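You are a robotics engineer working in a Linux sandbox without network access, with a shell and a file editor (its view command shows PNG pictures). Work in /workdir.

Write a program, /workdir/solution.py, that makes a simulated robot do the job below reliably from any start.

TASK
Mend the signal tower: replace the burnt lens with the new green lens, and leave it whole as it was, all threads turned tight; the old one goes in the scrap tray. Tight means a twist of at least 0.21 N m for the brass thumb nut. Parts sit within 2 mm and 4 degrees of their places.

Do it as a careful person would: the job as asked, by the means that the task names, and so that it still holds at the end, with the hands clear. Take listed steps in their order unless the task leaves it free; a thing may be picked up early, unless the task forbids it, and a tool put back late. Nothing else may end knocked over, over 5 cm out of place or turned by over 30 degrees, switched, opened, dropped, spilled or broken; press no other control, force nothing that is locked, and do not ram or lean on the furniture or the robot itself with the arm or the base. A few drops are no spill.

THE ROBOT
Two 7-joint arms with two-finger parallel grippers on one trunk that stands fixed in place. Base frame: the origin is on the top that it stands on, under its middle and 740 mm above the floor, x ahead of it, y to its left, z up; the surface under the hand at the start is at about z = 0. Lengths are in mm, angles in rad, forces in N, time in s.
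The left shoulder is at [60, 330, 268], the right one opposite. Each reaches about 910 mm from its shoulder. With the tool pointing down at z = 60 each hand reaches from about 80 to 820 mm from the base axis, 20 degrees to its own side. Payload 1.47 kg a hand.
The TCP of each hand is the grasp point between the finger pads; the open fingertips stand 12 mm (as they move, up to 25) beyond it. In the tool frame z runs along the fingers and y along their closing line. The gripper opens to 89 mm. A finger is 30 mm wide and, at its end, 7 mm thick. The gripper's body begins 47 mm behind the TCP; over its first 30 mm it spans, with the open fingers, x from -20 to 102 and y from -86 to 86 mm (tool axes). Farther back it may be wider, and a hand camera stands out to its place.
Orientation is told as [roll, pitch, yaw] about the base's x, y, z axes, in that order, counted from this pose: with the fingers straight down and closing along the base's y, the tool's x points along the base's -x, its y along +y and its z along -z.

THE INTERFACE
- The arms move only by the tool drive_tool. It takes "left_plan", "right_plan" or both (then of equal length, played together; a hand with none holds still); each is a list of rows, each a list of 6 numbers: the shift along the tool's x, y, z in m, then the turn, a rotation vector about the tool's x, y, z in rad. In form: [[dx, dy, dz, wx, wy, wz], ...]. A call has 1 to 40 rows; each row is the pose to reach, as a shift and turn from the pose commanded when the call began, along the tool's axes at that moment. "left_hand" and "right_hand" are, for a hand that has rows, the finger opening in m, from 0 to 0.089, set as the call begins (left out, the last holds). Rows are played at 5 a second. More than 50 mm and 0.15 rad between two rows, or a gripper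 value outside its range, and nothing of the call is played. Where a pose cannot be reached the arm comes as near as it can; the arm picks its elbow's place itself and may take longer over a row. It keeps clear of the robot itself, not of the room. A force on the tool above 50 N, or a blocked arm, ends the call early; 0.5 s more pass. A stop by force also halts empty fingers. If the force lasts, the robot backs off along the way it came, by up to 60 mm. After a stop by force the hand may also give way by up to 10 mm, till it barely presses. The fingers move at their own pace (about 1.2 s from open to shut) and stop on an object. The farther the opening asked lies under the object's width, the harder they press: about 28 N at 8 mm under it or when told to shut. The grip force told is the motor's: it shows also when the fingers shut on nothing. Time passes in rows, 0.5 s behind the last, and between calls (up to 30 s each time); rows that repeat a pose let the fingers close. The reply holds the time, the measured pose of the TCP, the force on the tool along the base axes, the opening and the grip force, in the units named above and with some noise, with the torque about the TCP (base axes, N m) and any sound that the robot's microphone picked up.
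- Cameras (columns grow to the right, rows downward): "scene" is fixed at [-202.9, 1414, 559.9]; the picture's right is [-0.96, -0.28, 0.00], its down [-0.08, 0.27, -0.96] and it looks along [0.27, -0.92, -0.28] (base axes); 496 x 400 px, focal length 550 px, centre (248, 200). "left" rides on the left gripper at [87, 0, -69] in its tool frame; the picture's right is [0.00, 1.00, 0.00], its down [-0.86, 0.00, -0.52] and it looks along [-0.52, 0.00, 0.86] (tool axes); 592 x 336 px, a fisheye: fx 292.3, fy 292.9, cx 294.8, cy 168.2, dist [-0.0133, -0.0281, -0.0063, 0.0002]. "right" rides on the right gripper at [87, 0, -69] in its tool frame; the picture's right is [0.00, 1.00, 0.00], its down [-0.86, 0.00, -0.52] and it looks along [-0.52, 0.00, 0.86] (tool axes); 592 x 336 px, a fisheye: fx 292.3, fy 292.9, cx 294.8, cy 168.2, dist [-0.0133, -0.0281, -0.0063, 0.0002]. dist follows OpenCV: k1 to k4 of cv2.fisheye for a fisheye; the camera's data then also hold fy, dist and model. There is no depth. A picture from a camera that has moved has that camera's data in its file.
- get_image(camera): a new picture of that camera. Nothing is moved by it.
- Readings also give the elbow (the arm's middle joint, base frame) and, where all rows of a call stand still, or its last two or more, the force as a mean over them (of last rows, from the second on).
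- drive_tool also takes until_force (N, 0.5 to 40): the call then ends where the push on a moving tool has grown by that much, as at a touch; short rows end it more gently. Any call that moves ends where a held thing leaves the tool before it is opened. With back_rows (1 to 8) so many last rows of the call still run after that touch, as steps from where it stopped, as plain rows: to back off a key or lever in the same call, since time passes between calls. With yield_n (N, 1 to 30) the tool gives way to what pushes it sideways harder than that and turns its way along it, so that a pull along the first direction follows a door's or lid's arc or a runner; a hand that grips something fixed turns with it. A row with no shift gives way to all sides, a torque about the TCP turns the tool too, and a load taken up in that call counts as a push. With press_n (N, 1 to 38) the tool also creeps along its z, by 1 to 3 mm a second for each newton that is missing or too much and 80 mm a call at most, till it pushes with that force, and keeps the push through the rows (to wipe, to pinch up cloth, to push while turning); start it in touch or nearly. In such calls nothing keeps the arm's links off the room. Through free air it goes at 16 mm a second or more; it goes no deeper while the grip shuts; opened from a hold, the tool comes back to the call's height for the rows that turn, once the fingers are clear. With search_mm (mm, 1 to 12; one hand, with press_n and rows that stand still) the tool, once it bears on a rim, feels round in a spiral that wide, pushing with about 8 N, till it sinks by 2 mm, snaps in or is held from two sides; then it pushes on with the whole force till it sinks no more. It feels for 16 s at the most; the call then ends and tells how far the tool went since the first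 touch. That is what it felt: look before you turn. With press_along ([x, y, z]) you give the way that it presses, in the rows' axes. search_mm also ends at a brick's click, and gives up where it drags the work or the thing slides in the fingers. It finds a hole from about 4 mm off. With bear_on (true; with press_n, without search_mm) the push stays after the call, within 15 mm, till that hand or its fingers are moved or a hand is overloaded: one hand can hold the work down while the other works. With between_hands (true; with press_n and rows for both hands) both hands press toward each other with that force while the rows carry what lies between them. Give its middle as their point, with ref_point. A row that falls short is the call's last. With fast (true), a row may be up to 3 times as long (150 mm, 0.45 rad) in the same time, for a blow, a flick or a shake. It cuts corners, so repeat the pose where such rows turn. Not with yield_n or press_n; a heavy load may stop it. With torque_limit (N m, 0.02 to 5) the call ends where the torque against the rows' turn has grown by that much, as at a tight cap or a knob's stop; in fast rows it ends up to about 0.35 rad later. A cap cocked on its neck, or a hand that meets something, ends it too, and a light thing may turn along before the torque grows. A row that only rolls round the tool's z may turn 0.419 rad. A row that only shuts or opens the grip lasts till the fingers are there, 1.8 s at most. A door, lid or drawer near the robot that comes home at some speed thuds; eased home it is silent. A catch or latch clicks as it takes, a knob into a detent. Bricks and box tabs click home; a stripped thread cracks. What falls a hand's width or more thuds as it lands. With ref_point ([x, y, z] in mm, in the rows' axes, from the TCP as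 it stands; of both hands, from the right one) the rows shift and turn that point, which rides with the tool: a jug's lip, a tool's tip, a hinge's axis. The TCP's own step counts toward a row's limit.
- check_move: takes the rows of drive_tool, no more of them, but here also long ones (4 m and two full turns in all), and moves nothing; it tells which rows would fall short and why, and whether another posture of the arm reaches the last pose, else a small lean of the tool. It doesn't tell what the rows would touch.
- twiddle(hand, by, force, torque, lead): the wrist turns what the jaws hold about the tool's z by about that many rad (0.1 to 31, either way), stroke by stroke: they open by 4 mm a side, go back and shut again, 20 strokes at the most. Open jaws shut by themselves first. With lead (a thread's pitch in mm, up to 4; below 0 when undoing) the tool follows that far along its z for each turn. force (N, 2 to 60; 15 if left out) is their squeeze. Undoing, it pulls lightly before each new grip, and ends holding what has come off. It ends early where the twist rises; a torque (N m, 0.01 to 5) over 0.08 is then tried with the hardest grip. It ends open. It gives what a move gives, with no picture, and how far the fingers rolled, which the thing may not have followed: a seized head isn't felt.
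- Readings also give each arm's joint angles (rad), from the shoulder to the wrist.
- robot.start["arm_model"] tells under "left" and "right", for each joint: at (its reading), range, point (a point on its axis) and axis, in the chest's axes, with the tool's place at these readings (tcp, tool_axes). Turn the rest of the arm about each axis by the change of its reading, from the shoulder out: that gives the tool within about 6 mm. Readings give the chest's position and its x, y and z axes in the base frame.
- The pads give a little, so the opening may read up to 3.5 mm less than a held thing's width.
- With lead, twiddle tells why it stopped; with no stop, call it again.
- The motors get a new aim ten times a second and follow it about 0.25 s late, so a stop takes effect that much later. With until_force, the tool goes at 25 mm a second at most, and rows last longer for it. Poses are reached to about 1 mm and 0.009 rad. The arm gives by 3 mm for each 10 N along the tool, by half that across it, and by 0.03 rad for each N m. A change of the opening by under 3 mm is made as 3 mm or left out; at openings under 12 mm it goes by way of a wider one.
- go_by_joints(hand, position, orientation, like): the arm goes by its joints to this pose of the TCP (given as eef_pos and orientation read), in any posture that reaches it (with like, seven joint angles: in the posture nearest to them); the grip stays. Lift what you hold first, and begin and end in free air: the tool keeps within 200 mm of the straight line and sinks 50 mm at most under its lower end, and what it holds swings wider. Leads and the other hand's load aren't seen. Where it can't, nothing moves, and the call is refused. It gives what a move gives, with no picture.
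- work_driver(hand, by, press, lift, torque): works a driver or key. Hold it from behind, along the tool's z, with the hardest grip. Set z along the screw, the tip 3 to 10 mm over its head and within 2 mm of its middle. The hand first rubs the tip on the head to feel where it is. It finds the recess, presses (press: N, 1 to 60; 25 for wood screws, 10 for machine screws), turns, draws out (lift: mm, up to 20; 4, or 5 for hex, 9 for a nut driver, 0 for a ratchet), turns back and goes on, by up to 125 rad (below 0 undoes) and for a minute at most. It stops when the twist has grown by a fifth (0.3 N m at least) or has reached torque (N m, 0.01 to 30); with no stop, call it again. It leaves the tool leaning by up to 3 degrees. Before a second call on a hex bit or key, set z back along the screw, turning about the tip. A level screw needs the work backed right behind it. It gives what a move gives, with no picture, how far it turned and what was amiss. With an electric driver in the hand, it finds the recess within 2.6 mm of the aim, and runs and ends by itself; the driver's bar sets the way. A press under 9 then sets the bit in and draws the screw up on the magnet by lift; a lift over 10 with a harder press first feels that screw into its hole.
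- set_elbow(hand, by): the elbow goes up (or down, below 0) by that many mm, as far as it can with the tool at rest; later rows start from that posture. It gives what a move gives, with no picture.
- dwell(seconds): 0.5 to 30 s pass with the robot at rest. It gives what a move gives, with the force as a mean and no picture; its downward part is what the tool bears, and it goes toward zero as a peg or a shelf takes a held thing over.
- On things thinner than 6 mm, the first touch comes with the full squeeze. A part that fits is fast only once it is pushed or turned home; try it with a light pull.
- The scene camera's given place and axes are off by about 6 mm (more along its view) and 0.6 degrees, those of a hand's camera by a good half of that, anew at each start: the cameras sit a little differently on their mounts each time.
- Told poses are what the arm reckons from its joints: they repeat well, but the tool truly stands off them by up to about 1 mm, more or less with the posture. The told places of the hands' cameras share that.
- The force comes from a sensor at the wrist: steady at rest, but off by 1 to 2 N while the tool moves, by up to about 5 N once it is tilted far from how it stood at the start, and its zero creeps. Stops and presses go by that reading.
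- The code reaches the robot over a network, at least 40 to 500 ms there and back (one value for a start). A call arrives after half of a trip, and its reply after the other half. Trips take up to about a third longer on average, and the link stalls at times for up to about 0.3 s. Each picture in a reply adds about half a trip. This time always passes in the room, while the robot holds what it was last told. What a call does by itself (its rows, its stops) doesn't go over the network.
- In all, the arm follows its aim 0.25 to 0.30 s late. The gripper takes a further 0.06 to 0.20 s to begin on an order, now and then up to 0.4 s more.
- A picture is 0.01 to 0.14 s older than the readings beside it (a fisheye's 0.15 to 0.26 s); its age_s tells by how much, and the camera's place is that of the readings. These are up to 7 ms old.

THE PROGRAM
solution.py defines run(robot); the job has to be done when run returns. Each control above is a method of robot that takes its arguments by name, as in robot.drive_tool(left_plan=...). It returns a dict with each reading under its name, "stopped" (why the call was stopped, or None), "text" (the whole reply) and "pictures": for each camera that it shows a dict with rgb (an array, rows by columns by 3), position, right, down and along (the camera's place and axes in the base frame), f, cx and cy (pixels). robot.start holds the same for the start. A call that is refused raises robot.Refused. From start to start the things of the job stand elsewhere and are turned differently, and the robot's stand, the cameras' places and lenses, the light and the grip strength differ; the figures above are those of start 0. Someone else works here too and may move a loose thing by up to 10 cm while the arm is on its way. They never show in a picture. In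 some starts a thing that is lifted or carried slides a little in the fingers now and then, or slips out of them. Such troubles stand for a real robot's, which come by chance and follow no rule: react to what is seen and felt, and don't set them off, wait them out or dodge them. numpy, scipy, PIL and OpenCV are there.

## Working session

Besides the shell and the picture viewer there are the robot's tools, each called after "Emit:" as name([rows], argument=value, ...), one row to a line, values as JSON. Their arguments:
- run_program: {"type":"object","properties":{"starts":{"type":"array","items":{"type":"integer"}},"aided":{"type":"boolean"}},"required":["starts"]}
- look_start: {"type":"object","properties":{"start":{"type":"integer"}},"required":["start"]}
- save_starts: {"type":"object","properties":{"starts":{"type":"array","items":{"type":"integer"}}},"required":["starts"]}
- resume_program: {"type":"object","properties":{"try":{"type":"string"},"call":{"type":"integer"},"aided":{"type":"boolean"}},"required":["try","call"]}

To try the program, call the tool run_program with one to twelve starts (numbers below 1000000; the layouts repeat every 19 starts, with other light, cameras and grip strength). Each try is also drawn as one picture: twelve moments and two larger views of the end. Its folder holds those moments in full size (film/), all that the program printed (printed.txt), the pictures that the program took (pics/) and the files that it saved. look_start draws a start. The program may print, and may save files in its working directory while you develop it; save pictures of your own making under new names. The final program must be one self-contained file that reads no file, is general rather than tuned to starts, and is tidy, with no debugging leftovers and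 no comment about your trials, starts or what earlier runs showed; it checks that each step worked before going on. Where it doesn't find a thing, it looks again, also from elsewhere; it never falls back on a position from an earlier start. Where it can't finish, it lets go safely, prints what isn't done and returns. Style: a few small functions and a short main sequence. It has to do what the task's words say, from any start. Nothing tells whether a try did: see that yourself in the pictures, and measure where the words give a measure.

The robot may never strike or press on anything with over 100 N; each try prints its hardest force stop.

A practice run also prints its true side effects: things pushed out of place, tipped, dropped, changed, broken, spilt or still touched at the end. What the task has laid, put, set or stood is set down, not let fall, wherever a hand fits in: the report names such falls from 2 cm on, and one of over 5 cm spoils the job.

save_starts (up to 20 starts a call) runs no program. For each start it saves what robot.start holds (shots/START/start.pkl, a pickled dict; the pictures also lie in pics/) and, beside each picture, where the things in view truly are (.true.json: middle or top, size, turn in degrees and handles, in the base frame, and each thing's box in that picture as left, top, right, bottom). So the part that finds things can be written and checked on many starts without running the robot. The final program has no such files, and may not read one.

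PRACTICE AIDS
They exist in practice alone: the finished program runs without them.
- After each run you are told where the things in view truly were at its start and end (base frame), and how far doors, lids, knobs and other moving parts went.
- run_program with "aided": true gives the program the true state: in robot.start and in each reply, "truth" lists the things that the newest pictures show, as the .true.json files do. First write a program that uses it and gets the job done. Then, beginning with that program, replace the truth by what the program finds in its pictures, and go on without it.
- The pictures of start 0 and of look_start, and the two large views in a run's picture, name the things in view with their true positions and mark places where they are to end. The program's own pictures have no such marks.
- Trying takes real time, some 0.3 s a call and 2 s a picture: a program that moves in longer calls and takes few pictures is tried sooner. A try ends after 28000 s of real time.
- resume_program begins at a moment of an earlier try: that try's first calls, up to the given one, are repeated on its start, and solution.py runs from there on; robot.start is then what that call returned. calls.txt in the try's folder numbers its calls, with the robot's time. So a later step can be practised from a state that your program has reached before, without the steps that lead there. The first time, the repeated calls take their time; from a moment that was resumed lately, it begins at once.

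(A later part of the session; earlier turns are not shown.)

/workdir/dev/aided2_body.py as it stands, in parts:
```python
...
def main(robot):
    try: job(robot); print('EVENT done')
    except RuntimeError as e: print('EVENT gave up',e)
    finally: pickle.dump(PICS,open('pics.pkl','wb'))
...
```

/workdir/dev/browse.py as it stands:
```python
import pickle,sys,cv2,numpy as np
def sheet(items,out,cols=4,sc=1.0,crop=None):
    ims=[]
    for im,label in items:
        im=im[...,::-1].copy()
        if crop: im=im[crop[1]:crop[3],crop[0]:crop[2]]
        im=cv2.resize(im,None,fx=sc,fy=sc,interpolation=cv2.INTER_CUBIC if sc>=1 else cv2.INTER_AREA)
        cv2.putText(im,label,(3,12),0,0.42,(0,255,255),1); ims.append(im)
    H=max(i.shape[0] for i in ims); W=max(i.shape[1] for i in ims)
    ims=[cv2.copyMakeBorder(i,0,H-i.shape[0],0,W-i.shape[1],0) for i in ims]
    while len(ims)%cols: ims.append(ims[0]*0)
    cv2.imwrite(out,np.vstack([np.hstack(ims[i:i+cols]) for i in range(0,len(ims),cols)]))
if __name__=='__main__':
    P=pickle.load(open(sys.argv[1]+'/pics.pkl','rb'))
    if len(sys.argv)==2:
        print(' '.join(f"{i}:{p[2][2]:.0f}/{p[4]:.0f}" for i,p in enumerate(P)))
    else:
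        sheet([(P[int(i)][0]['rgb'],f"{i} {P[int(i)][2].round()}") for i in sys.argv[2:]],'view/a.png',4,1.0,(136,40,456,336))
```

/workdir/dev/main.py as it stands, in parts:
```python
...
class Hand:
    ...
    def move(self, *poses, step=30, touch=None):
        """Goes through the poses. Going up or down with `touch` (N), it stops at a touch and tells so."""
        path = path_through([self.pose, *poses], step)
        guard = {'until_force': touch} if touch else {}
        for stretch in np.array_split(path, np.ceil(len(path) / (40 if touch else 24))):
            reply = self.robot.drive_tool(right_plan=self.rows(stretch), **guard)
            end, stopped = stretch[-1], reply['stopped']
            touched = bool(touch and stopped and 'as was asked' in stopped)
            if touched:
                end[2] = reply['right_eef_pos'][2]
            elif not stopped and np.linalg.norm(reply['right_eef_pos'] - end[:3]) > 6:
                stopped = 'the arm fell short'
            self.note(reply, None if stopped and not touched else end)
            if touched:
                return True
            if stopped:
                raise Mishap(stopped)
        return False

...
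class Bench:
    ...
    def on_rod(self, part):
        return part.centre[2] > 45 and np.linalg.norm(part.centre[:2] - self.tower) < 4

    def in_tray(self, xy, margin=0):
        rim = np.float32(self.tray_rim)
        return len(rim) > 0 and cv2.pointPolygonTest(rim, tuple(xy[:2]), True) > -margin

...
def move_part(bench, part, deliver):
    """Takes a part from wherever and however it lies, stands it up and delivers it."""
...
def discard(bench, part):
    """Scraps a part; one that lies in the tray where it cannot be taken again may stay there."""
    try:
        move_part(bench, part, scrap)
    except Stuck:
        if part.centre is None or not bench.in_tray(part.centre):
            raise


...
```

```bash
cd /workdir; cat dev/trace.py; echo ------; cat dev/drops.py; echo ------; cat dev/ev.sh; ls /tmp/*.py; grep -n -B12 -A12 "fell short" runs/031_start141/log.txt | cut -c1-260 | head -80
```

```text
# ---- practice tracing
import pickle as _pk, sys as _sys, traceback as _tb, time as _time
np.set_printoptions(suppress=True,precision=2,linewidth=220)
_LOG=None; _PICS=[]; _TRUTH={}; _B=[]
_NAME={'nut':'brass thumb nut','cover':'grey tower cover'}
def _log(*a): _LOG.write(' '.join(map(str,a))+'\n'); _LOG.flush()
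class _Spy:
    def __init__(s,r): s._r=r; s.start=r.start; s.Refused=r.Refused; s.n=0; s.stops=''; s.last=r.start
    def __getattr__(s,name):
        f=getattr(s._r,name)
        def call(**kw):
            s.n+=1
            try: o=f(**kw)
            except s.Refused as e: _log('#%d'%s.n,name,'REFUSED',e); raise
            for t in o.get('truth',[]):
                if 'centre' in t: _TRUTH[t['name']]=t
            if name=='get_image':
                _PICS.append((o['pictures']['right'],{t['name']:t for t in o.get('truth',[])},_B[0].hand.tcp,_B[0].hand.axes,_B[0].hand.gap)); _log('#%d'%s.n,'pic',len(_PICS)-1)
            elif name=='check_move':
                if 'every row' not in o['text']: _log('#%d'%s.n,'CHECK',len(kw['right_plan']),o['text'][:260].replace('\n',' '))
            elif name!='dwell':
                k={a:(len(b) if 'plan' in a else np.round(b,3) if not isinstance(b,str) else b) for a,b in kw.items() if a not in('hand','like','press_along')}
                _log('#%d'%s.n,name[:5],*['%s=%s'%(a.replace('right_',''),b) for a,b in k.items()],'|',np.array(o['right_eef_pos']),np.array(o['right_orientation']),'F',o['right_wrist_force'],'gap',o['right_finger_gap'],'q',np.round(o['right_joint angles'],1),'t',o['time_s'])
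                for l in o['text'].split('\n'):
                    if l.startswith('stops so far'):
                        if l!=s.stops: _log('     |',l)
                        s.stops=l
                    elif not l.startswith(('time_s','left_','right_','chest','head pan')) and 'joints allow' not in l: _log('     |',l[:300].replace('the force on the tool changed by as much as was asked','TOUCH'))
            return o
        return call
def _wrap(name,after=None):
    f=globals()[name]
    def g(*a,**k):
        part=next((x for x in a if isinstance(x,Part)),None)
        if after is None: _log('==',name,part.name if part else '')
        try: r=f(*a,**k)
        except (Mishap,Stuck) as e: _log('EVENT',name,part.name if part else '',e); raise
        if after: after(a[0],part,r)
        return r
    globals()[name]=g
def _err(p):
    t=_TRUTH.get(_NAME.get(p.name,p.name))
    return '' if t is None or p.centre is None else 'err %s tilt %s'%(p.centre-t['centre'],t['tilt'])
_fit=fit; _Q=[0]
def fit(*a,**k):
    r=_fit(*a,**k); _Q[0]=round(float(r[0]),2); return r
for _n in('pick','set_aside','scrap','mount','locate','unscrew','screw_on','survey','withdraw'): _wrap(_n)
_wrap('confirm',lambda b,p,r:_log('SEE confirm',p.name,p.centre,p.axis,'moved %.1f'%r,'q',_Q[0],_err(p)))
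_wrap('study',lambda b,p,r:_log('SEE study',p.name,round(float(r[0]),2),r[1],r[2],'true',[_TRUTH.get(_NAME.get(p.name,p.name),{}).get(k) for k in('centre','tilt')]))
_wrap('candidates',lambda b,p,r:_log('SEE cand',p.name,[c.round() for c in r]))
_wrap('rise_on_rod',lambda b,p,r:_log('SEE rod',p.name,r and round(r,1),'was',round(b.usual_rise.get(p.seat,99),1),'q',_Q[0],_TRUTH.get(_NAME.get(p.name,p.name),{}).get('centre')))
_wrap('calibrate',lambda b,p,r:_log('SEE cal',b.tower,b.hand.camera_shift))
_wrap('find_tray',lambda b,p,r:_log('SEE tray',r,b.tray,_TRUTH.get('scrap tray',{}).get('centre')))
_run=run; _Bench=Bench
class Bench(_Bench):
    def __init__(s,h): _Bench.__init__(s,h); _B.append(s)
def run(robot):
    global _LOG
    _LOG=open('log.txt','w')
    try: globals().get('probe',_run)(_Spy(robot))
    except Exception: _log('EVENT crash',_tb.format_exc()); print(_tb.format_exc()[-600:])
    finally:
        _pk.dump(_PICS,open('pics.pkl','wb'))
        b=_B[0]; _pk.dump(dict(shift=b.hand.camera_shift,tone=b.hand.table_tone,tower=b.tower,tray=b.tray,rim=b.tray_rim,bare=b.bare,tall=b.tall,rise=b.usual_rise,parts=[(p.centre,p.axis) for p in b.parts]),open('bench.pkl','wb'))
------


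# ---- practice only: forced drops
_move=Hand.move; _RNG=[]; _LEFT=[3]
def _dropping(s,*poses,**k):
    if not _RNG: _RNG.append(np.random.default_rng(int(abs(s.robot.start['right_eef_pos'][0])*10)))
    r=_RNG[0]
    if s.load is not None and len(poses)>3 and _LEFT[0] and r.random()<0.3:
        _LEFT[0]-=1; _move(s,*poses[:r.integers(2,len(poses)+1)],**k)
        if s.pose[2]>90 and np.linalg.norm(s.pose[:2]-_B[0].tower)>60:
            p=s.pose+[0,0,0,0,r.uniform(0,0.5)]
            if s.can_follow(p): _move(s,p)
        s.set_fingers(s.width+16); _log('EVENT forced drop at',s.pose); raise Mishap('dropped')
    return _move(s,*poses,**k)
Hand.move=_dropping
------
#!/bin/bash
# events with the sightings that follow them
for d in "$@"; do echo "--- $d"; awk '/^EVENT/{n=1} n&&/^(EVENT|SEE (study|cand|confirm|rod))/{print} /^SEE rod/{n=0}' $d/log.txt | sed -E 's/ +/ /g; s/array//g; s/\. / /g; s/SEE //' | cut -c1-150; done
/tmp/bm.py
/tmp/bm2.py
/tmp/bm3.py
/tmp/cal.py
/tmp/cal2.py
/tmp/cal3.py
/tmp/cr.py
/tmp/d2.py
/tmp/dbg.py
/tmp/el.py
/tmp/flip1.py
/tmp/flip2.py
/tmp/flip3.py
/tmp/map.py
/tmp/nutfit.py
/tmp/off.py
/tmp/q1.py
/tmp/seat.py
/tmp/st.py
/tmp/stats.py
/tmp/v.py
401-#393 drive plan=1 | [173.3  45.2  88.9] [ 0.    0.   -0.98] F [1.1, -0.1, 0.2] gap 66.0 q [ 0.9 -0.   0.3  2.5  0.   0.6 -0.9] t 872.2
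402-#394 drive plan=12 until_force=6 | [173.8  45.8  28.2] [-0.    0.   -0.98] F [1.1, 0.0, 0.4] gap 66.0 q [ 1.1  0.2  0.2  2.5 -0.1  0.5 -0.8] t 875.4
403-#395 drive plan=1 hand=0.038 | [173.7  45.5  28.3] [-0.    0.   -0.98] F [1.1, 0.0, 0.7] gap 50.2 q [ 1.1  0.2  0.2  2.5 -0.1  0.5 -0.8] t 877.0
404-== mount cover
405-#397 drive plan=16 | [184.9 200.9 242.3] [-0.01  0.   -1.57] F [1.2, 0.0, 0.2] gap 50.2 q [ 1.1  0.3  0.3  1.7 -0.1  1.2 -0.2] t 881.2
406-#398 drive plan=23 until_force=4 | [185.2 200.7 188.3] [ 0.    0.   -1.58] F [1.0, -0.8, 0.0] gap 50.2 q [ 1.1  0.3  0.3  1.8 -0.1  1.1 -0.2] t 886.0
407-     | stopped in row 20 (right hand): TOUCH; the commanded pose now lies on the row's line, as far along as the tool got
408-#399 drive plan=3 press_n=8 search_mm=5 | [184.2 202.  174.1] [ 0.02  0.   -1.57] F [1.5, 3.3, 6.3] gap 50.2 q [ 1.1  0.3  0.3  1.8 -0.1  1.  -0.1] t 904.2
409-     | the right tool went since the first touch: [-0.9, 1.4, -2.3]
410-#400 drive plan=1 until_force=4 | [184.7 201.9 174. ] [ 0.01  0.   -1.57] F [2.3, 2.2, 7.8] gap 50.2 q [ 1.1  0.3  0.3  1.8 -0.1  1.  -0.1] t 905.2
411-#401 drive plan=1 hand=0.068 | [184.6 202.  174.1] [ 0.01  0.   -1.57] F [1.2, -0.3, 0.3] gap 68.0 q [ 1.1  0.3  0.3  1.8 -0.1  1.  -0.1] t 907.0
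412-#402 drive plan=2 | [184.1 197.6 170.6] [-0.   -0.01 -1.57] F [0.9, 0.0, 0.3] gap 68.0 q [ 1.1  0.3  0.3  1.8 -0.1  1.  -0.2] t 908.2
413:EVENT mount cover the arm fell short
414-#403 drive plan=1 hand=0.068 | [184.  197.8 170.6] [-0.   -0.01 -1.57] F [0.9, 0.0, 0.3] gap 68.0 q [ 1.1  0.3  0.3  1.8 -0.1  1.  -0.2] t 909.2
415-== locate cover
416-#405 drive plan=7 | [185.  200.8 229.7] [-0.  0. -1.] F [1.6, -0.1, 0.1] gap 68.0 q [ 1.   0.3  0.4  1.7 -0.1  1.2 -0.7] t 911.7
417-#407 pic 52
418-SEE rod cover 1.1 was -0.1 q 0.85 [185.0, 199.0, 157.0]
419-== pick cover
420-#409 drive plan=6 | [185.  201.3 215.7] [-0.   -0.   -1.57] F [1.3, -0.1, 0.1] gap 68.0 q [ 1.   0.3  0.3  1.7 -0.1  1.1 -0.2] t 915.8
421-#410 drive plan=1 hand=0.066 | [185.1 201.3 215.7] [-0.   -0.   -1.57] F [1.4, -0.1, 0.0] gap 65.3 q [ 1.   0.3  0.3  1.7 -0.1  1.1 -0.2] t 917.4
422-#411 drive plan=1 | [185.1 201.3 215.7] [-0.01 -0.   -1.57] F [1.3, -0.1, 0.1] gap 65.3 q [ 1.   0.3  0.3  1.7 -0.1  1.1 -0.2] t 918.3
423-#412 drive plan=8 until_force=6 | [184.5 200.4 176.6] [ 0.    0.01 -1.57] F [1.3, -0.1, 0.3] gap 65.3 q [ 1.   0.3  0.3  1.8 -0.1  1.  -0.1] t 920.7
424-#413 drive plan=1 hand=0.038 | [184.4 200.4 176.7] [ 0.    0.01 -1.57] F [1.6, -0.3, 0.7] gap 50.2 q [ 1.   0.3  0.3  1.8 -0.1  1.  -0.1] t 922.1
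425-#414 drive plan=10 until_force=15 | [184.8 200.4 225.3] [ 0.   -0.   -1.56] F [1.2, 0.0, -0.4] gap 50.2 q [ 1.   0.3  0.3  1.7 -0.1  1.2 -0.2] t 924.9
```

```bash
cd /workdir; cp dev/main.py dev/main_031.py; python - <<'E'
s=open('dev/main.py').read()
s=s.replace("""np.linalg.norm(reply['right_eef_pos'] - end[:3]) > 6:""","""np.linalg.norm(reply['right_eef_pos'] - end[:3]) > 10:""")
s=s.replace('''    """Scraps a part; one that lies in the tray where it cannot be taken again may stay there."""
    try:
        move_part(bench, part, scrap)
    except Stuck:
        if part.centre is None or not bench.in_tray(part.centre):
            raise
''','''    """Scraps a part. Should that fail, the job goes on as long as the rod and the hand are rid of it."""
    try:
        move_part(bench, part, scrap)
    except Stuck as trouble:
        lost = part.centre is None
        if bench.hand.load is not None or not lost and bench.on_rod(part):
            raise
        if lost or not bench.in_tray(part.centre):
            print(f'Not done, as {trouble}: scrap the {part.name}')
''')
open('dev/main.py','w').write(s)
E
cat dev/main.py dev/trace.py dev/drops.py > solution.py; python -c "import solution"; awk 'length>110' dev/main.py | wc -l
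```

```text
11
```

Emit:
run_program(starts=[106,134,138,139,147,148,149,151], aided=true)

```text
start 106: the program ran to its end; ended at 651 s after 388 calls; force stops 0; side effects: none; picture: runs/032_start106/film.png
truly, at the start (base frame, mm): green lens middle [327.0, 186.0, 20.0], turned 175.0 degrees; orange lens middle [185.0, 200.0, 96.0], turned -90.0 degrees; red lens middle [185.0, 200.0, 132.0], turned -90.0 degrees; grey tower cover middle [185.0, 200.0, 157.0], turned -90.0 degrees; brass thumb nut middle [185.0, 200.0, 173.0], turned -90.0 degrees; burnt lens middle [185.0, 200.0, 60.0], turned -90.0 degrees; scrap tray top [216.0, -72.0, 4.0], turned -52.0 degrees; leaflet middle [327.0, 576.0, 133.0], turned -105.0 degrees; scrap tray middle [216.0, -72.0, 18.0], turned -52.0 degrees
truly, at the end (base frame, mm): green lens middle [493.0, 404.0, 25.0], turned 21.0 degrees; orange lens middle [380.0, 25.0, 20.0], turned -90.0 degrees; red lens middle [379.0, 115.0, 20.0], turned -91.0 degrees; grey tower cover middle [290.0, 25.0, 9.0], turned 139.0 degrees; brass thumb nut middle [290.0, 101.0, 8.0], turned 25.0 degrees; burnt lens middle [213.0, -72.0, 24.0], turned -22.0 degrees; scrap tray top [216.0, -72.0, 4.0], turned -52.0 degrees; leaflet middle [327.0, 576.0, 133.0], turned -105.0 degrees
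The cover: it slipped out of the fingers; trying again.
The green lens: dropped; trying again.
Stopped, as the green lens was not found. Not done: fit the green lens; fit the orange lens; fit the red lens; fit the cover; fit and tighten the nut

start 134: the program ran to its end; ended at 1240 s after 572 calls; force stops 0; side effects: none; picture: runs/032_start134/film.png
truly, at the start (base frame, mm): green lens middle [150.0, -129.0, 20.0], turned -4.0 degrees; orange lens middle [185.0, 150.0, 96.0], turned -90.0 degrees; red lens middle [185.0, 150.0, 132.0], turned -90.0 degrees; grey tower cover middle [185.0, 150.0, 157.0], turned -90.0 degrees; brass thumb nut middle [185.0, 150.0, 173.0], turned -90.0 degrees; burnt lens middle [185.0, 150.0, 60.0], turned -90.0 degrees; scrap tray top [290.0, -143.0, 4.0], turned -99.0 degrees; leaflet middle [411.0, 466.0, 133.0], turned -88.0 degrees; scrap tray middle [290.0, -143.0, 18.0], turned -99.0 degrees
truly, at the end (base frame, mm): green lens middle [185.0, 150.0, 60.0], turned -37.0 degrees; orange lens middle [185.0, 150.0, 96.0], turned -76.0 degrees; red lens middle [185.0, 149.0, 132.0], turned -123.0 degrees; grey tower cover middle [184.0, 150.0, 157.0], turned -90.0 degrees; brass thumb nut middle [185.0, 150.0, 173.0], turned -12.0 degrees; burnt lens middle [397.0, -326.0, 24.0], turned -25.0 degrees; scrap tray top [398.0, -326.0, 4.0], turned 162.0 degrees; leaflet middle [411.0, 466.0, 133.0], turned -88.0 degrees
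The burnt lens: dropped; trying again.
The burnt lens: dropped; trying again.
The burnt lens: dropped; trying again.
The green lens: it is not where it was; trying again.
The red lens: it slipped out of the fingers; trying again.
The tower is mended.

start 138: the program ran to its end; ended at 1031 s after 662 calls; force stops 0; side effects: none; picture: runs/032_start138/film.png
truly, at the start (base frame, mm): green lens middle [115.0, -215.0, 20.0], turned 28.0 degrees; orange lens middle [135.0, 50.0, 96.0], turned -90.0 degrees; red lens middle [135.0, 50.0, 132.0], turned -90.0 degrees; grey tower cover middle [135.0, 50.0, 157.0], turned -90.0 degrees; brass thumb nut middle [135.0, 50.0, 173.0], turned -90.0 degrees; burnt lens middle [135.0, 50.0, 60.0], turned -90.0 degrees; scrap tray top [212.0, -90.0, 4.0], turned -164.0 degrees; leaflet middle [306.0, 368.0, 133.0], turned -83.0 degrees; scrap tray middle [212.0, -90.0, 18.0], turned -164.0 degrees
truly, at the end (base frame, mm): green lens middle [115.0, -215.0, 20.0], turned 28.0 degrees; orange lens middle [465.0, -336.0, 25.0], turned 132.0 degrees; red lens middle [366.0, -125.0, 20.0], turned -99.0 degrees; grey tower cover middle [334.0, -20.0, 9.0], turned -45.0 degrees; brass thumb nut middle [288.0, 40.0, 8.0], turned -32.0 degrees; burnt lens middle [135.0, 50.0, 60.0], turned -90.0 degrees; scrap tray top [211.0, -90.0, 4.0], turned -164.0 degrees; scrap tray middle [211.0, -90.0, 18.0], turned -164.0 degrees; leaflet middle [306.0, 368.0, 133.0], turned -83.0 degrees
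The orange lens: dropped; trying again.
The orange lens: dropped; trying again.
The orange lens: dropped; trying again.
The orange lens: the arm cannot reach it; trying again.
The orange lens: the arm cannot reach it; trying again.
The orange lens: the arm cannot reach it; trying again.
The orange lens: the arm cannot reach it; trying again.
The orange lens: the arm cannot reach it; trying again.
The orange lens: the arm cannot reach it; trying again.
The orange lens: the arm cannot reach it; trying again.
The orange lens: the arm cannot reach it; trying again.
The orange lens: the arm cannot reach it; trying again.
The orange lens: the arm cannot reach it; trying again.
Stopped, as the orange lens could not be moved. Not done: set the orange lens aside; scrap the burnt lens; fit the green lens; fit the orange lens; fit the red lens; fit the cover; fit and tighten the nut

start 139: the program ran to its end; ended at 1351 s after 554 calls; force stops 0; side effects: none; picture: runs/032_start139/film.png
truly, at the start (base frame, mm): green lens middle [177.0, -246.0, 20.0], turned 12.0 degrees; orange lens middle [185.0, 0.0, 96.0], turned -90.0 degrees; red lens middle [185.0, 0.0, 132.0], turned -90.0 degrees; grey tower cover middle [185.0, 0.0, 157.0], turned -90.0 degrees; brass thumb nut middle [185.0, 0.0, 173.0], turned -90.0 degrees; burnt lens middle [185.0, 0.0, 60.0], turned -90.0 degrees; scrap tray top [293.0, -157.0, 4.0], turned -101.0 degrees; scrap tray middle [293.0, -157.0, 18.0], turned -101.0 degrees
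truly, at the end (base frame, mm): green lens middle [185.0, 0.0, 60.0], turned -44.0 degrees; orange lens middle [185.0, 0.0, 96.0], turned -93.0 degrees; red lens middle [185.0, 1.0, 132.0], turned 42.0 degrees; grey tower cover middle [184.0, 0.0, 157.0], turned -20.0 degrees; brass thumb nut middle [185.0, 0.0, 173.0], turned 22.0 degrees; burnt lens middle [294.0, -159.0, 24.0], turned -29.0 degrees; scrap tray top [294.0, -158.0, 4.0], turned -101.0 degrees; scrap tray middle [294.0, -158.0, 18.0], turned -101.0 degrees; leaflet middle [318.0, 322.0, 133.0], turned -107.0 degrees
The cover: dropped; trying again.
The red lens: it slipped out of the fingers; trying again.
The red lens: dropped; trying again.
The burnt lens: dropped; trying again.
The tower is mended.

start 147: the program ran to its end; ended at 1314 s after 800 calls; force stops 0; side effects: none; picture: runs/032_start147/film.png
truly, at the start (base frame, mm): green lens middle [103.0, -129.0, 20.0], turned 79.0 degrees; orange lens middle [185.0, 200.0, 96.0], turned -90.0 degrees; red lens middle [185.0, 200.0, 132.0], turned -90.0 degrees; grey tower cover middle [185.0, 200.0, 157.0], turned -90.0 degrees; brass thumb nut middle [185.0, 200.0, 173.0], turned -90.0 degrees; burnt lens middle [185.0, 200.0, 60.0], turned -90.0 degrees; scrap tray top [171.0, 16.0, 4.0], turned 129.0 degrees; leaflet middle [407.0, 403.0, 133.0], turned -86.0 degrees; scrap tray middle [171.0, 16.0, 18.0], turned 129.0 degrees
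truly, at the end (base frame, mm): green lens middle [184.0, 200.0, 60.0], turned 0.0 degrees; orange lens middle [214.0, 4.0, 34.0], turned -100.0 degrees; red lens middle [320.0, -4.0, 20.0], turned -93.0 degrees; grey tower cover middle [350.0, 86.0, 9.0], turned -43.0 degrees; brass thumb nut middle [274.0, 85.0, 8.0], turned 106.0 degrees; burnt lens middle [159.0, 20.0, 24.0], turned -26.0 degrees; scrap tray top [171.0, 16.0, 4.0], turned 129.0 degrees; scrap tray middle [171.0, 16.0, 18.0], turned 129.0 degrees; leaflet middle [407.0, 403.0, 133.0], turned -86.0 degrees
The orange lens: dropped; trying again.
The orange lens: it is not where it was; trying again.
The orange lens: it is not where it was; trying again.
The orange lens: it is not where it was; trying again.
The orange lens: it is not where it was; trying again.
The orange lens: it is not where it was; trying again.
The orange lens: it is not where it was; trying again.
The orange lens: it is not where it was; trying again.
The orange lens: it is not where it was; trying again.
The orange lens: it is not where it was; trying again.
The orange lens: it keeps moving; trying again.
The orange lens: it is not where it was; trying again.
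The orange lens: it is not where it was; trying again.
The orange lens: it is not where it was; trying again.
Stopped, as the orange lens could not be moved. Not done: fit the orange lens; fit the red lens; fit the cover; fit and tighten the nut

start 148: the program ran to its end; ended at 1264 s after 581 calls; force stops 0; side effects: none; picture: runs/032_start148/film.png
truly, at the start (base frame, mm): green lens middle [21.0, -117.0, 20.0], turned -63.0 degrees; orange lens middle [135.0, 150.0, 96.0], turned -90.0 degrees; red lens middle [135.0, 150.0, 132.0], turned -90.0 degrees; grey tower cover middle [135.0, 150.0, 157.0], turned -90.0 degrees; brass thumb nut middle [135.0, 150.0, 173.0], turned -90.0 degrees; burnt lens middle [135.0, 150.0, 60.0], turned -90.0 degrees; scrap tray top [154.0, -5.0, 4.0], turned 160.0 degrees; leaflet middle [332.0, 444.0, 133.0], turned -89.0 degrees
truly, at the end (base frame, mm): green lens middle [135.0, 149.0, 60.0], turned -128.0 degrees; orange lens middle [135.0, 150.0, 96.0], turned -97.0 degrees; red lens middle [135.0, 150.0, 132.0], turned -90.0 degrees; grey tower cover middle [136.0, 150.0, 157.0], turned -89.0 degrees; brass thumb nut middle [135.0, 150.0, 173.0], turned 45.0 degrees; burnt lens middle [156.0, -8.0, 24.0], turned -90.0 degrees; scrap tray top [154.0, -5.0, 4.0], turned 160.0 degrees; scrap tray middle [154.0, -5.0, 18.0], turned 160.0 degrees; leaflet middle [332.0, 444.0, 133.0], turned -89.0 degrees
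The orange lens: it slipped out of the fingers; trying again.
The burnt lens: dropped; trying again.
The burnt lens: dropped; trying again.
The burnt lens: it slipped out of the fingers; trying again.
The burnt lens: the fingers met something; trying again.
The burnt lens: it slipped out of the fingers; trying again.
The tower is mended.

start 149: the program ran to its end; ended at 1381 s after 664 calls; force stops 0; side effects: none; picture: runs/032_start149/film.png
truly, at the start (base frame, mm): green lens middle [12.0, -203.0, 20.0], turned 42.0 degrees; orange lens middle [185.0, 100.0, 96.0], turned -90.0 degrees; red lens middle [185.0, 100.0, 132.0], turned -90.0 degrees; grey tower cover middle [185.0, 100.0, 157.0], turned -90.0 degrees; brass thumb nut middle [185.0, 100.0, 173.0], turned -90.0 degrees; burnt lens middle [185.0, 100.0, 60.0], turned -90.0 degrees; scrap tray top [211.0, -114.0, 4.0], turned -85.0 degrees
truly, at the end (base frame, mm): green lens middle [185.0, 100.0, 60.0], turned -82.0 degrees; orange lens middle [185.0, 100.0, 96.0], turned -43.0 degrees; red lens middle [185.0, 100.0, 132.0], turned -79.0 degrees; grey tower cover middle [185.0, 101.0, 157.0], turned -91.0 degrees; brass thumb nut middle [185.0, 100.0, 173.0], turned 165.0 degrees; burnt lens middle [209.0, -112.0, 24.0], turned -57.0 degrees; scrap tray top [211.0, -114.0, 4.0], turned -85.0 degrees; leaflet middle [301.0, 451.0, 133.0], turned -90.0 degrees; scrap tray middle [211.0, -114.0, 18.0], turned -85.0 degrees
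The nut: dropped; trying again.
The nut: the fingers did not close on it; trying again.
The nut: dropped; trying again.
The orange lens: dropped; trying again.
The orange lens: it slipped out of the fingers; trying again.
The tower is mended.

start 151: the program ran to its end; ended at 1368 s after 538 calls; force stops 0; side effects: none; picture: runs/032_start151/film.png
truly, at the start (base frame, mm): green lens middle [3.0, 150.0, 20.0], turned -91.0 degrees; orange lens middle [185.0, 200.0, 96.0], turned -90.0 degrees; red lens middle [185.0, 200.0, 132.0], turned -90.0 degrees; grey tower cover middle [185.0, 200.0, 157.0], turned -90.0 degrees; brass thumb nut middle [185.0, 200.0, 173.0], turned -90.0 degrees; burnt lens middle [185.0, 200.0, 60.0], turned -90.0 degrees; scrap tray top [132.0, -49.0, 4.0], turned -96.0 degrees; leaflet middle [339.0, 535.0, 133.0], turned -84.0 degrees
truly, at the end (base frame, mm): green lens middle [185.0, 200.0, 60.0], turned -102.0 degrees; orange lens middle [185.0, 200.0, 96.0], turned -31.0 degrees; red lens middle [185.0, 199.0, 132.0], turned -90.0 degrees; grey tower cover middle [185.0, 200.0, 157.0], turned -90.0 degrees; brass thumb nut middle [185.0, 200.0, 173.0], turned -57.0 degrees; burnt lens middle [129.0, -48.0, 24.0], turned -45.0 degrees; scrap tray top [132.0, -49.0, 4.0], turned -96.0 degrees; leaflet middle [339.0, 535.0, 133.0], turned -84.0 degrees; scrap tray middle [132.0, -49.0, 18.0], turned -96.0 degrees
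The nut: dropped; trying again.
The nut: dropped; trying again.
The orange lens: dropped; trying again.
The tower is mended.
```

```bash
cd /workdir; dev/ev.sh runs/032_start106 runs/032_start134 | head -70; grep -n "SEE tray" runs/032_start134/log.txt
```

```text
--- runs/032_start106
EVENT set_aside cover it slipped out of the fingers
cand cover [([228., 113.]), ([205., 243.]), ([192., 146.])]
study cover 0.89 [231.38 112.25 9 ] [0 0 1.] true [[232.0, 112.0, 9.0], 0]
confirm cover [231.88 112 9 ] [0 0 1.] moved 0.6 q 0.95 err [-0.12 0 0 ] tilt 0
confirm cover [290.27 24.64 9.17] [0 0 1.] moved 0.9 q 0.85 err [ 0.27 -0.36 0.17] tilt 0
rod red lens 1.0 was 99 q 0.66 [185.0, 200.0, 132.0]
EVENT forced drop at [238.16 186.65 237.29 -0.98 0.52]
EVENT mount green lens dropped
cand green lens [([491., 406.])]
study green lens 0.0 None None true [[493.0, 404.0, 25.0], 90]
cand green lens [([490., 410.])]
study green lens 0.0 None None true [[493.0, 404.0, 25.0], 90]
cand green lens [([492., 413.])]
study green lens 0.0 None None true [[493.0, 404.0, 25.0], 90]
cand green lens []
EVENT locate green lens the green lens was not found
--- runs/032_start134
EVENT forced drop at [204.81 103.09 238.12 -0.88 0.52]
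EVENT scrap burnt lens dropped
cand burnt lens [([278., -45.])]
study burnt lens 0.51 [277.25 -46.12 25 ] [ 0.99 -0.15 0 ] true [[278.0, -46.0, 25.0], 90]
confirm burnt lens [277.25 -45.25 25 ] [ 1 -0.07 0 ] moved 0.9 q 0.73 err [-0.75 0.75 0 ] tilt 90
EVENT forced drop at [ 323.67 -128.29 100 -2.13 0.71]
EVENT set_aside burnt lens dropped
cand burnt lens [([ 261., -112.])]
study burnt lens 0.3 [ 266.5 -113.12 29 ] [-1 0.06 0 ] true [[266.0, -113.0, 29.0], 90]
cand burnt lens [([ 266., -112.])]
study burnt lens 0.34 [ 266.38 -113.5 29 ] [-0.99 0.12 0 ] true [[266.0, -113.0, 29.0], 90]
cand burnt lens []
cand burnt lens []
confirm burnt lens [ 266.12 -112.25 29 ] [-1 0.08 0 ] moved 1.3 q 0.44 err [0.12 0.75 0 ] tilt 90
EVENT forced drop at [ 414.08 -306.81 100 -3.53 0.67]
EVENT set_aside burnt lens dropped
cand burnt lens []
cand burnt lens [([ 407., -359.]), ([ -76., -457.]), ([ -3., -511.])]
study burnt lens 0.49 [ 406.5 -357.62 24 ] [0 0 1.] true [[407.0, -357.0, 24.0], 0]
confirm burnt lens [ 406.5 -357.5 24 ] [0 0 1.] moved 0.1 q 0.53 err [-0.5 -0.5 0 ] tilt 0
confirm burnt lens [ 395.71 -326.9 24.04] [0 0 1.] moved 1.3 q 0.55 err [-1.29 -0.9 0.04] tilt 0
EVENT confirm green lens it is not where it was
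EVENT pick green lens it is not where it was
cand green lens [([104., -72.])]
study green lens 0.91 [103.5 -70.5 20 ] [0 0 1.] true [[104.0, -70.0, 20.0], 0]
confirm green lens [104.25 -71.25 20 ] [0 0 1.] moved 1.1 q 0.74 err [ 0.25 -1.25 0 ] tilt 0
rod green lens 2.4 was 2.4 q 0.61 [186.0, 150.0, 60.0]
EVENT mount red lens it slipped out of the fingers
cand red lens [([271., 145.])]
study red lens 0.88 [269.62 144.75 20 ] [0 0 1.] true [[270.0, 145.0, 20.0], 0]
confirm red lens [269.38 144.5 20 ] [0 0 1.] moved 0.4 q 0.81 err [-0.62 -0.5 0 ] tilt 0
rod red lens 2.5 was 1.9 q 0.58 [185.0, 149.0, 132.0]
14:SEE tray None [ 295.1 -144.3] [290.0, -143.0, 18.0]
42:SEE tray None [ 290.95 -143.97] [290.0, -143.0, 18.0]
219:SEE tray None [ 289.85 -143.55] [290.0, -144.0, 18.0]
258:SEE tray None [ 291.12 -143.73] [290.0, -144.0, 18.0]
313:SEE tray None [ 397.21 -326.75] [397.0, -326.0, 18.0]
365:SEE tray None [ 396.5 -328. ] [398.0, -326.0, 18.0]
443:SEE tray None [ 397.75 -326.75] [398.0, -326.0, 18.0]
```

```bash
cd /workdir; dev/ev.sh runs/032_start138 | head -24; dev/ev.sh runs/032_start147 | head -30; cat /tmp/dbg.py /tmp/d2.py /tmp/cr.py
```

```text
--- runs/032_start138
EVENT forced drop at [148.26 24.49 237.85 -0.97 0.52]
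EVENT set_aside orange lens dropped
rod orange lens None was 1.9 q -0.2 [81.0, -52.0, 25.0]
EVENT forced drop at [ 314.84 -252.67 100 -3.16 0.06]
EVENT set_aside orange lens dropped
cand orange lens [([ 284., -254.])]
study orange lens 0.84 [ 286.75 -251 20 ] [0 0 1.] true [[286.0, -252.0, 20.0], 0]
confirm orange lens [ 286 -251.5 20 ] [0 0 1.] moved 0.9 q 0.42 err [0 0.5 0 ] tilt 0
EVENT forced drop at [ 323.45 -143.76 100 -1.45 0.58]
EVENT set_aside orange lens dropped
cand orange lens [([ 467., -337.])]
study orange lens 0.79 [ 467.38 -337.38 25 ] [-0.75 -0.66 0 ] true [[465.0, -336.0, 25.0], 90]
EVENT pick orange lens the arm cannot reach it
cand orange lens [([ 466., -336.])]
study orange lens 0.78 [ 467.12 -337.5 25 ] [-0.75 -0.66 0 ] true [[465.0, -336.0, 25.0], 90]
EVENT pick orange lens the arm cannot reach it
cand orange lens [([ 467., -338.])]
study orange lens 0.77 [ 467.62 -337.38 25 ] [-0.75 -0.66 0 ] true [[465.0, -336.0, 25.0], 90]
EVENT pick orange lens the arm cannot reach it
cand orange lens [([ 467., -337.])]
study orange lens 0.77 [ 467.25 -337.38 25 ] [-0.76 -0.65 0 ] true [[465.0, -336.0, 25.0], 90]
EVENT pick orange lens the arm cannot reach it
cand orange lens [([ 469., -336.])]
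--- runs/032_start147
EVENT forced drop at [245.11 -18.93 101.11 -1.13 0.69]
EVENT mount orange lens dropped
cand orange lens [([212., 2.])]
study orange lens 0.54 [215.38 0.75 29 ] [ 0.4 -0.92 0 ] true [[214.0, 4.0, 34.0], 54]
confirm orange lens [202.38 22 24 ] [0 0 1.] moved 25.4 q 0.39 err [-11.62 18 -10 ] tilt 54
EVENT confirm orange lens it is not where it was
EVENT pick orange lens it is not where it was
cand orange lens [([213., 2.])]
study orange lens 0.54 [215.25 1.88 29 ] [ 0.37 -0.93 0 ] true [[214.0, 4.0, 34.0], 54]
confirm orange lens [201.88 22.88 24 ] [0 0 1.] moved 25.4 q 0.47 err [-12.12 18.88 -10 ] tilt 54
EVENT confirm orange lens it is not where it was
EVENT pick orange lens it is not where it was
cand orange lens [([213., 2.])]
study orange lens 0.54 [215.75 0.5 29 ] [ 0.35 -0.94 0 ] true [[214.0, 4.0, 34.0], 54]
confirm orange lens [203 22 24.] [0 0 1.] moved 25.5 q 0.4 err [-11 18 -10.] tilt 54
EVENT confirm orange lens it is not where it was
EVENT pick orange lens it is not where it was
cand orange lens [([213., 2.])]
study orange lens 0.53 [215.12 1.75 29 ] [ 0.37 -0.93 0 ] true [[214.0, 4.0, 34.0], 54]
confirm orange lens [202.62 23.25 24 ] [0 0 1.] moved 25.4 q 0.49 err [-11.38 19.25 -10 ] tilt 54
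EVENT confirm orange lens it is not where it was
EVENT pick orange lens it is not where it was
cand orange lens [([213., 2.])]
study orange lens 0.56 [215.12 0.62 29 ] [ 0.41 -0.91 0 ] true [[214.0, 4.0, 34.0], 54]
confirm orange lens [202.25 22 24 ] [0 0 1.] moved 25.4 q 0.36 err [-11.75 18 -10 ] tilt 54
EVENT confirm orange lens it is not where it was
EVENT pick orange lens it is not where it was
cand orange lens [([213., 2.])]
study orange lens 0.56 [215 1.38 29 ] [ 0.38 -0.92 0 ] true [[214.0, 4.0, 34.0], 54]
import sys; sys.path.insert(0,'/tmp')
from st import *
def mkb(d):
    P,h,B=load(d); H=Hand.__new__(Hand); H.load=None; H.gap=44; H.camera_shift=B['shift']; H.table_tone=B['tone']
    b=Bench(H); b.tower,b.tray,b.tray_rim,b.bare,b.tall=B['tower'],B['tray'],B['rim'],B['bare'],B['tall']
    b.far_edge=GRID[bulky(b.bare,80)][:,0].max()
    for p,(c,a) in zip(b.parts,B['parts']): p.centre,p.axis=c,a
    return b,P,h
if __name__=='__main__':
    b,P,h=mkb('runs/027_start105'); n=b.parts[0]; n.centre=np.array([305.,-95,13.8]); n.axis=np.array([-.55,.835,0])
    print([(p.name,p.centre) for p in b.parts],b.tower,b.tray,b.far_edge)
    for w in grasps(n,False)[:2]:
        pose=unwound(w[0]); print(pose,b.clearance(pose,44,b.obstacles(n)),b.clearance(pose,44,TRUNK),wrist_bearing(pose)); print(np.c_[b.hand.spheres(pose,44)][-5:])
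    for w in b.rank(grasps(n,False),44,b.obstacles(n)): print(w)
import sys; sys.path.insert(0,'/tmp')
from dbg import *
it=[]
for a in sys.argv[1:]:
    d,k=a.split(':'); b,P,h=mkb('runs/'+d); p=b.parts[int(k)]
    import re
    L=[l for l in open('runs/'+d+'/log.txt') if l.startswith('SEE study')]; print(d,L[-1].strip())
    if p.centre is None:
        v=re.findall(r'\[([^\[\]]*)\]',L[-1]); p.centre=np.array(v[0].split(),float); p.axis=np.array(v[1].split(),float)
    W=grasps(p,p.centre,p.axis); T=b.obstacles(p); R=[]
    for w in W:
        pose=unwound(w[0]); be,ab,ra=b.offsets(pose,w[3]+16,T); C=np.hypot(be.clip(0),ab.clip(0))-ra; i,j=np.unravel_index(C.argmin(),C.shape)
        R.append((round(C.min(),1),pose[3:].round(2).tolist(),int(w[3]),int(i),T[j].round().tolist()))
    for r in sorted(R)[::-1][:4]: print('   ',r)
    n=len(P); c=p.centre
    i=max(i for i in range(n) if np.linalg.norm(P[i][2][:2]-c[:2])<30)
    im=np.zeros((*b.bare.shape,3),np.uint8); im[b.bare]=(200,180,130); im[b.tall]=(255,0,0); im[distance_to(c)<25]=(0,0,255)
    it+=[(P[i][0]['rgb'],d),(cv2.resize(im[::-1,::-1],(480,336),interpolation=0),'')]
sheet(it,'view/a.png',2,1)
import sys; sys.path.insert(0,'/tmp')
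from st import *
it=[]
for a in sys.argv[1:]:
    d,pi,ii=a.split(':'); P,h,B=load('runs/'+d); part=tower_parts()[int(pi)]
    for i in map(int,ii.split(',')):
        r=P[i]; t=next(P[j][1][NAMES[int(pi)]] for j in range(i,-1,-1) if NAMES[int(pi)] in P[j][1])
        v=mk(h,r); c=np.array(t['centre']); u=v.project(c).astype(int); k=int((part.radius+25)*300/np.linalg.norm(c-v.eye)); sl=np.s_[max(0,u[1]-k):u[1]+k,max(0,u[0]-k):u[0]+k]
        m=v.match.copy(); m[0]=0.001; m[INDEX['hole']]=0
        it+=[(cv2.resize((255*(r[0]['rgb'][sl]/255)**.7).astype(np.uint8),(300,300),interpolation=cv2.INTER_CUBIC),f"{d}:{i} tilt{t['tilt']} {c}"),(cv2.resize(PAL[m.argmax(0)][sl],(300,300),interpolation=cv2.INTER_NEAREST),'')]
        print(d,i,identify([v],part,c[:2]))
sheet(it,'view/a.png',4,1)
```

```bash
cd /workdir; for d in runs/02[3-9]* runs/03*; do [ -f $d/log.txt ] || continue; awk -v d=$d '/^EVENT (set_aside|mount|scrap|pick|unscrew).*slipped out/{if(!p)printf "%s %s -> ", d, $0; p=1} p&&/^SEE (study|rod)/{sub(/.*true/,""); print; p=0}' $d/log.txt; done | sed 's/it slipped out of the fingers//; s/runs\///; s/EVENT //' | cut -c1-120
```

```text
024_start82 pick nut  -> SEE rod nut -5.1 was 0.6 q 0.71 [185.0, 0.0, 173.0]
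024_start82 pick nut  -> SEE rod nut -5.6 was 0.6 q 0.71 [185.0, 0.0, 173.0]
024_start82 pick nut  -> SEE rod nut -5.8 was 0.6 q 0.72 [185.0, 0.0, 173.0]
024_start82 pick nut  -> SEE rod nut -4.5 was 0.6 q 0.71 [185.0, 0.0, 173.0]
024_start82 pick nut  -> SEE rod nut -5.4 was 0.6 q 0.73 [185.0, 0.0, 173.0]
024_start82 pick nut  -> SEE rod nut -5.6 was 0.6 q 0.72 [185.0, 0.0, 173.0]
024_start82 pick nut  -> runs/024_start89 EVENT set_aside nut it slipped out of the fingers -> SEE study nut True [305.5
024_start90 pick burnt lens  -> SEE rod burnt lens -1.0 was 2.0 q 0.52 [185.0, 200.0, 60.0]
024_start91 pick nut  -> SEE rod nut -4.9 was -0.1 q 0.71 [135.0, 150.0, 173.0]
027_start106 pick orange lens  -> SEE rod orange lens -1.2 was 0.4 q 0.63 [185.0, 200.0, 96.0]
027_start107 set_aside orange lens  -> SEE study orange lens False None [0. 0. 1.] q 0.21 
028_start131 mount nut  ->  [[373.0, 206.0, 8.0], 0]
030_start103 mount red lens  ->  [[363.0, 117.0, 25.0], 90]
030_start105 set_aside nut  ->  [[363.0, -18.0, 8.0], 0]
030_start105 mount orange lens  ->  [[91.0, 83.0, 23.0], 171]
030_start106 set_aside cover  ->  [[229.0, 127.0, 12.0], 12]
030_start106 set_aside cover  ->  [[265.0, 102.0, 19.0], 153]
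030_start107 set_aside nut  ->  [[242.0, 86.0, 8.0], 0]
031_start107 set_aside cover  ->  [[316.0, 166.0, 25.0], 90]
031_start107 set_aside nut  ->  [[289.0, -15.0, 8.0], 180]
032_start106 set_aside cover  ->  [[232.0, 112.0, 9.0], 0]
032_start134 mount red lens  ->  [[270.0, 145.0, 20.0], 0]
032_start139 pick red lens  -> SEE rod red lens 2.5 was 1.4 q 0.73 [185.0, 0.0, 132.0]
032_start148 pick orange lens  -> SEE rod orange lens 2.0 was -0.5 q 0.66 [134.0, 150.0, 96.0]
032_start148 scrap burnt lens  ->  [[335.0, -127.0, 20.0], 0]
032_start148 scrap burnt lens  ->  [[370.0, -122.0, 20.0], 0]
032_start149 set_aside orange lens  ->  [[331.0, -113.0, 25.0], 90]
```

```bash
cd /workdir; python /tmp/d2.py 032_start138:3 032_start147:3; grep -E "CHECK|REFUSED" runs/032_start138/log.txt | cut -c1-220 | head -8
```

```text
032_start138 SEE study orange lens 0.77 [ 467.25 -337.38   25.  ] [-0.76 -0.65  0.  ] true [[465.0, -336.0, 25.0], 90]
    (np.float64(183.7), [-0.86, 0.8], 40, 0, [366.0, -125.0, 27.0, 40.0])
    (np.float64(171.4), [-0.86, 0.4], 40, 10, [366.0, -125.0, 27.0, 40.0])
    (np.float64(170.5), [-4.01, 0.0], 40, 9, [366.0, -125.0, 27.0, 40.0])
    (np.float64(152.2), [-2.44, 1.0], 50, 7, [366.0, -125.0, 27.0, 40.0])
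#64 CHECK 14 right hand would fall short: row 12, 13, 14 (row 12: the arm would meet the robot's body; short by 17.0 mm and 0.035 rad; no clear posture reaches the last pose from here; it does with the tool turned by [-0
#69 CHECK 30 right hand would fall short: row 4, 5, 6, 7, 8, 9, 10, 11, 12, 13, 14, 15, 16, 17, 18, 19, 20, 21, 22, 23, 24, 25, 26, 27, 28, 29, 30 (row 4: the arm would meet the robot's body; short by 0.0 mm and 0.14 rad
#70 CHECK 27 right hand would fall short: row 4, 5, 6, 7, 8, 9, 10, 11, 12, 13, 14, 15, 16, 17, 18, 19, 20, 21, 22, 23, 24, 25, 26, 27 (row 4: the arm would meet the robot's body; short by 0.0 mm and 0.14 rad; another po
#71 CHECK 30 right hand would fall short: row 3, 4, 5, 6, 7, 8, 9, 10, 11, 12, 13, 14, 15, 16, 17, 18, 19, 20, 21, 22, 23, 24, 25, 26, 27, 28, 29, 30 (row 3: the arm would meet the robot's body; short by 0.0 mm and 0.157
#72 CHECK 22 right hand would fall short: row 4, 5, 6, 7, 8, 9, 10, 11, 12, 13, 14, 15, 16, 17, 18, 19, 20, 21, 22 (row 4: the arm would meet the robot's body; short by 0.0 mm and 0.14 rad; no clear posture reaches the l
#73 CHECK 30 right hand would fall short: row 4, 5, 6, 7, 8, 9, 10, 11, 12, 13, 14, 15, 16, 17, 18, 19, 20, 21, 22, 23, 24, 25, 26, 27, 28, 29, 30 (row 4: the arm would meet the robot's body; short by 0.0 mm and 0.122 ra
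#74 CHECK 27 right hand would fall short: row 4, 5, 6, 7, 8, 9, 10, 11, 12, 13, 14, 15, 16, 17, 18, 19, 20, 21, 22, 23, 24, 25, 26, 27 (row 4: the arm would meet the robot's body; short by 0.0 mm and 0.105 rad; no clear 
#75 CHECK 30 right hand would fall short: row 3, 4, 5, 6, 7, 8, 9, 10, 11, 12, 13, 14, 15, 16, 17, 18, 19, 20, 21, 22, 23, 24, 25, 26, 27, 28, 29, 30 (row 3: the arm would meet the robot's body; short by 0.0 mm and 0.122Traceback (most recent call last):
  File "/tmp/d2.py", line 16, in <module>
    i=max(i for i in range(n) if np.linalg.norm(P[i][2][:2]-c[:2])<30)
ValueError: max() iterable argument is empty
```

```bash
cd /workdir; grep -n -E "pic |SEE (study|confirm)" runs/032_start147/log.txt | awk '/SEE study orange/{c++} c>=1&&n<14{print; n++}' | cut -c1-140; cat /tmp/st.py
```

```text
264:SEE study orange lens 0.54 [215.38   0.75  29.  ] [ 0.4  -0.92  0.  ] true [[214.0, 4.0, 34.0], 54]
269:#265 pic 36
270:SEE confirm orange lens [202.38  22.    24.  ] [0. 0. 1.] moved 25.4 q 0.39 err [-11.62  18.   -10.  ] tilt 54
275:#272 pic 37
286:#281 pic 38
288:#285 pic 39
290:#289 pic 40
292:#293 pic 41
296:#297 pic 42
299:#302 pic 43
300:SEE study orange lens 0.54 [215.25   1.88  29.  ] [ 0.37 -0.93  0.  ] true [[214.0, 4.0, 34.0], 54]
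305:#308 pic 44
306:SEE confirm orange lens [201.88  22.88  24.  ] [0. 0. 1.] moved 25.4 q 0.47 err [-12.12  18.88 -10.  ] tilt 54
311:#315 pic 45
import sys; sys.path.insert(0,'/tmp')
from off import *
from browse import sheet
PAL=np.array([(0,0,0),(200,180,130),(40,40,90),(255,255,255),(150,160,190),(230,200,40),(120,80,30),(255,140,0),(255,0,0),(0,200,0)],np.uint8)
NAMES=['brass thumb nut','grey tower cover','red lens','orange lens','burnt lens','green lens']
def load(d):
    P=pickle.load(open(d+'/pics.pkl','rb')); B=pickle.load(open(d+'/bench.pkl','rb')); h=FH(); h.camera_shift=B['shift']; h.table_tone=B['tone']; return P,h,B
if __name__=='__main__':
  it=[]
  for a in sys.argv[1:]:
    d,pi,lo=a.split(':'); P,h,B=load(glob.glob('runs/'+d+'*')[0]); part=tower_parts()[int(pi)]; n=0
    for i,r in enumerate(P):
        t=r[1].get(NAMES[int(pi)])
        if i>=int(lo) and n<2 and t and t['centre'][2]<45 and np.linalg.norm(np.array(t['centre'])-r[2])<200 and np.linalg.norm((np.array(t['centre'])-r[2])[:2])<60:
            v=mk(h,r); c=np.array(t['centre']); u=v.project(c).astype(int); k=int((part.radius+25)*300/np.linalg.norm(c-v.eye)); sl=np.s_[max(0,u[1]-k):u[1]+k,u[0]-k:u[0]+k]
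            m=v.match.copy(); m[0]=0.001; m[INDEX['hole']]=0; n+=1
            it+=[(cv2.resize(r[0]['rgb'][sl],(300,300),interpolation=cv2.INTER_CUBIC),f"{d}:{i} tilt{t['tilt']} {c}"),(cv2.resize(PAL[m.argmax(0)][sl],(300,300),interpolation=cv2.INTER_NEAREST),'')]
            print(d,i,identify([v],part,c[:2]))
  sheet(it,'view/a.png',4,1)
```

```bash
cd /workdir; cat /tmp/off.py | head -20; python /tmp/cr.py 032_start147:3:34,35,36,44
```

```text
import sys,time,pickle,glob; sys.path.insert(0,'dev')
from main import *
np.set_printoptions(suppress=True,precision=2,linewidth=220)
class FH:
    camera_shift=np.zeros(3); table_tone=None; load=None
def mk(h,rec):
    pic,tr,p,R,gap=rec
    class Rb:
        def dwell(s,**k): pass
        def get_image(s,**k): return {'pictures':{'right':pic}}
    h.robot=Rb(); h.note=lambda *a:None; h.pose=None; h.tcp,h.axes,h.gap=p,R,gap
    return Hand.look(h)
if __name__=='__main__':
  for f in sorted(glob.glob('runs/0[12][60]_*/pics.pkl')):
    P=pickle.load(open(f,'rb')); h=FH(); b=Bench(h); t0=time.time(); V=[mk(h,P[i]) for i in range(3)]; K={}
    for i in range(3): K.update(P[i][1])
    a=find_tower(b,V); c=find_tray(b,V)
    seen = np.max([view.from_above(view.clear, 0) for view in V], axis=0) == 1
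    b.bare = colour_maps(V, 'table', 0).max(0) > 0.3
    b.tall = (bulky(seen & ~b.bare, 70) & (GRID[..., 0] > 140) & (GRID[..., 1] > -400)& (distance_to(b.tower) > 75) & (distance_to(b.tray) > 105))
032_start147 34 (np.float32(0.6526585), array([218.88,  -0.5 ,  25.  ]), array([ 0.35, -0.94,  0.  ]))
032_start147 35 (np.float32(0.77270323), array([211.75,   0.  ,  25.  ]), array([ 0.39, -0.92,  0.  ]))
032_start147 36 (np.float32(0.12291232), array([195.5 ,  20.62,  25.  ]), array([0.94, 0.35, 0.  ]))
032_start147 44 (np.float32(0.41831908), array([199. ,  23.5,  25. ]), array([0.99, 0.13, 0.  ]))
```

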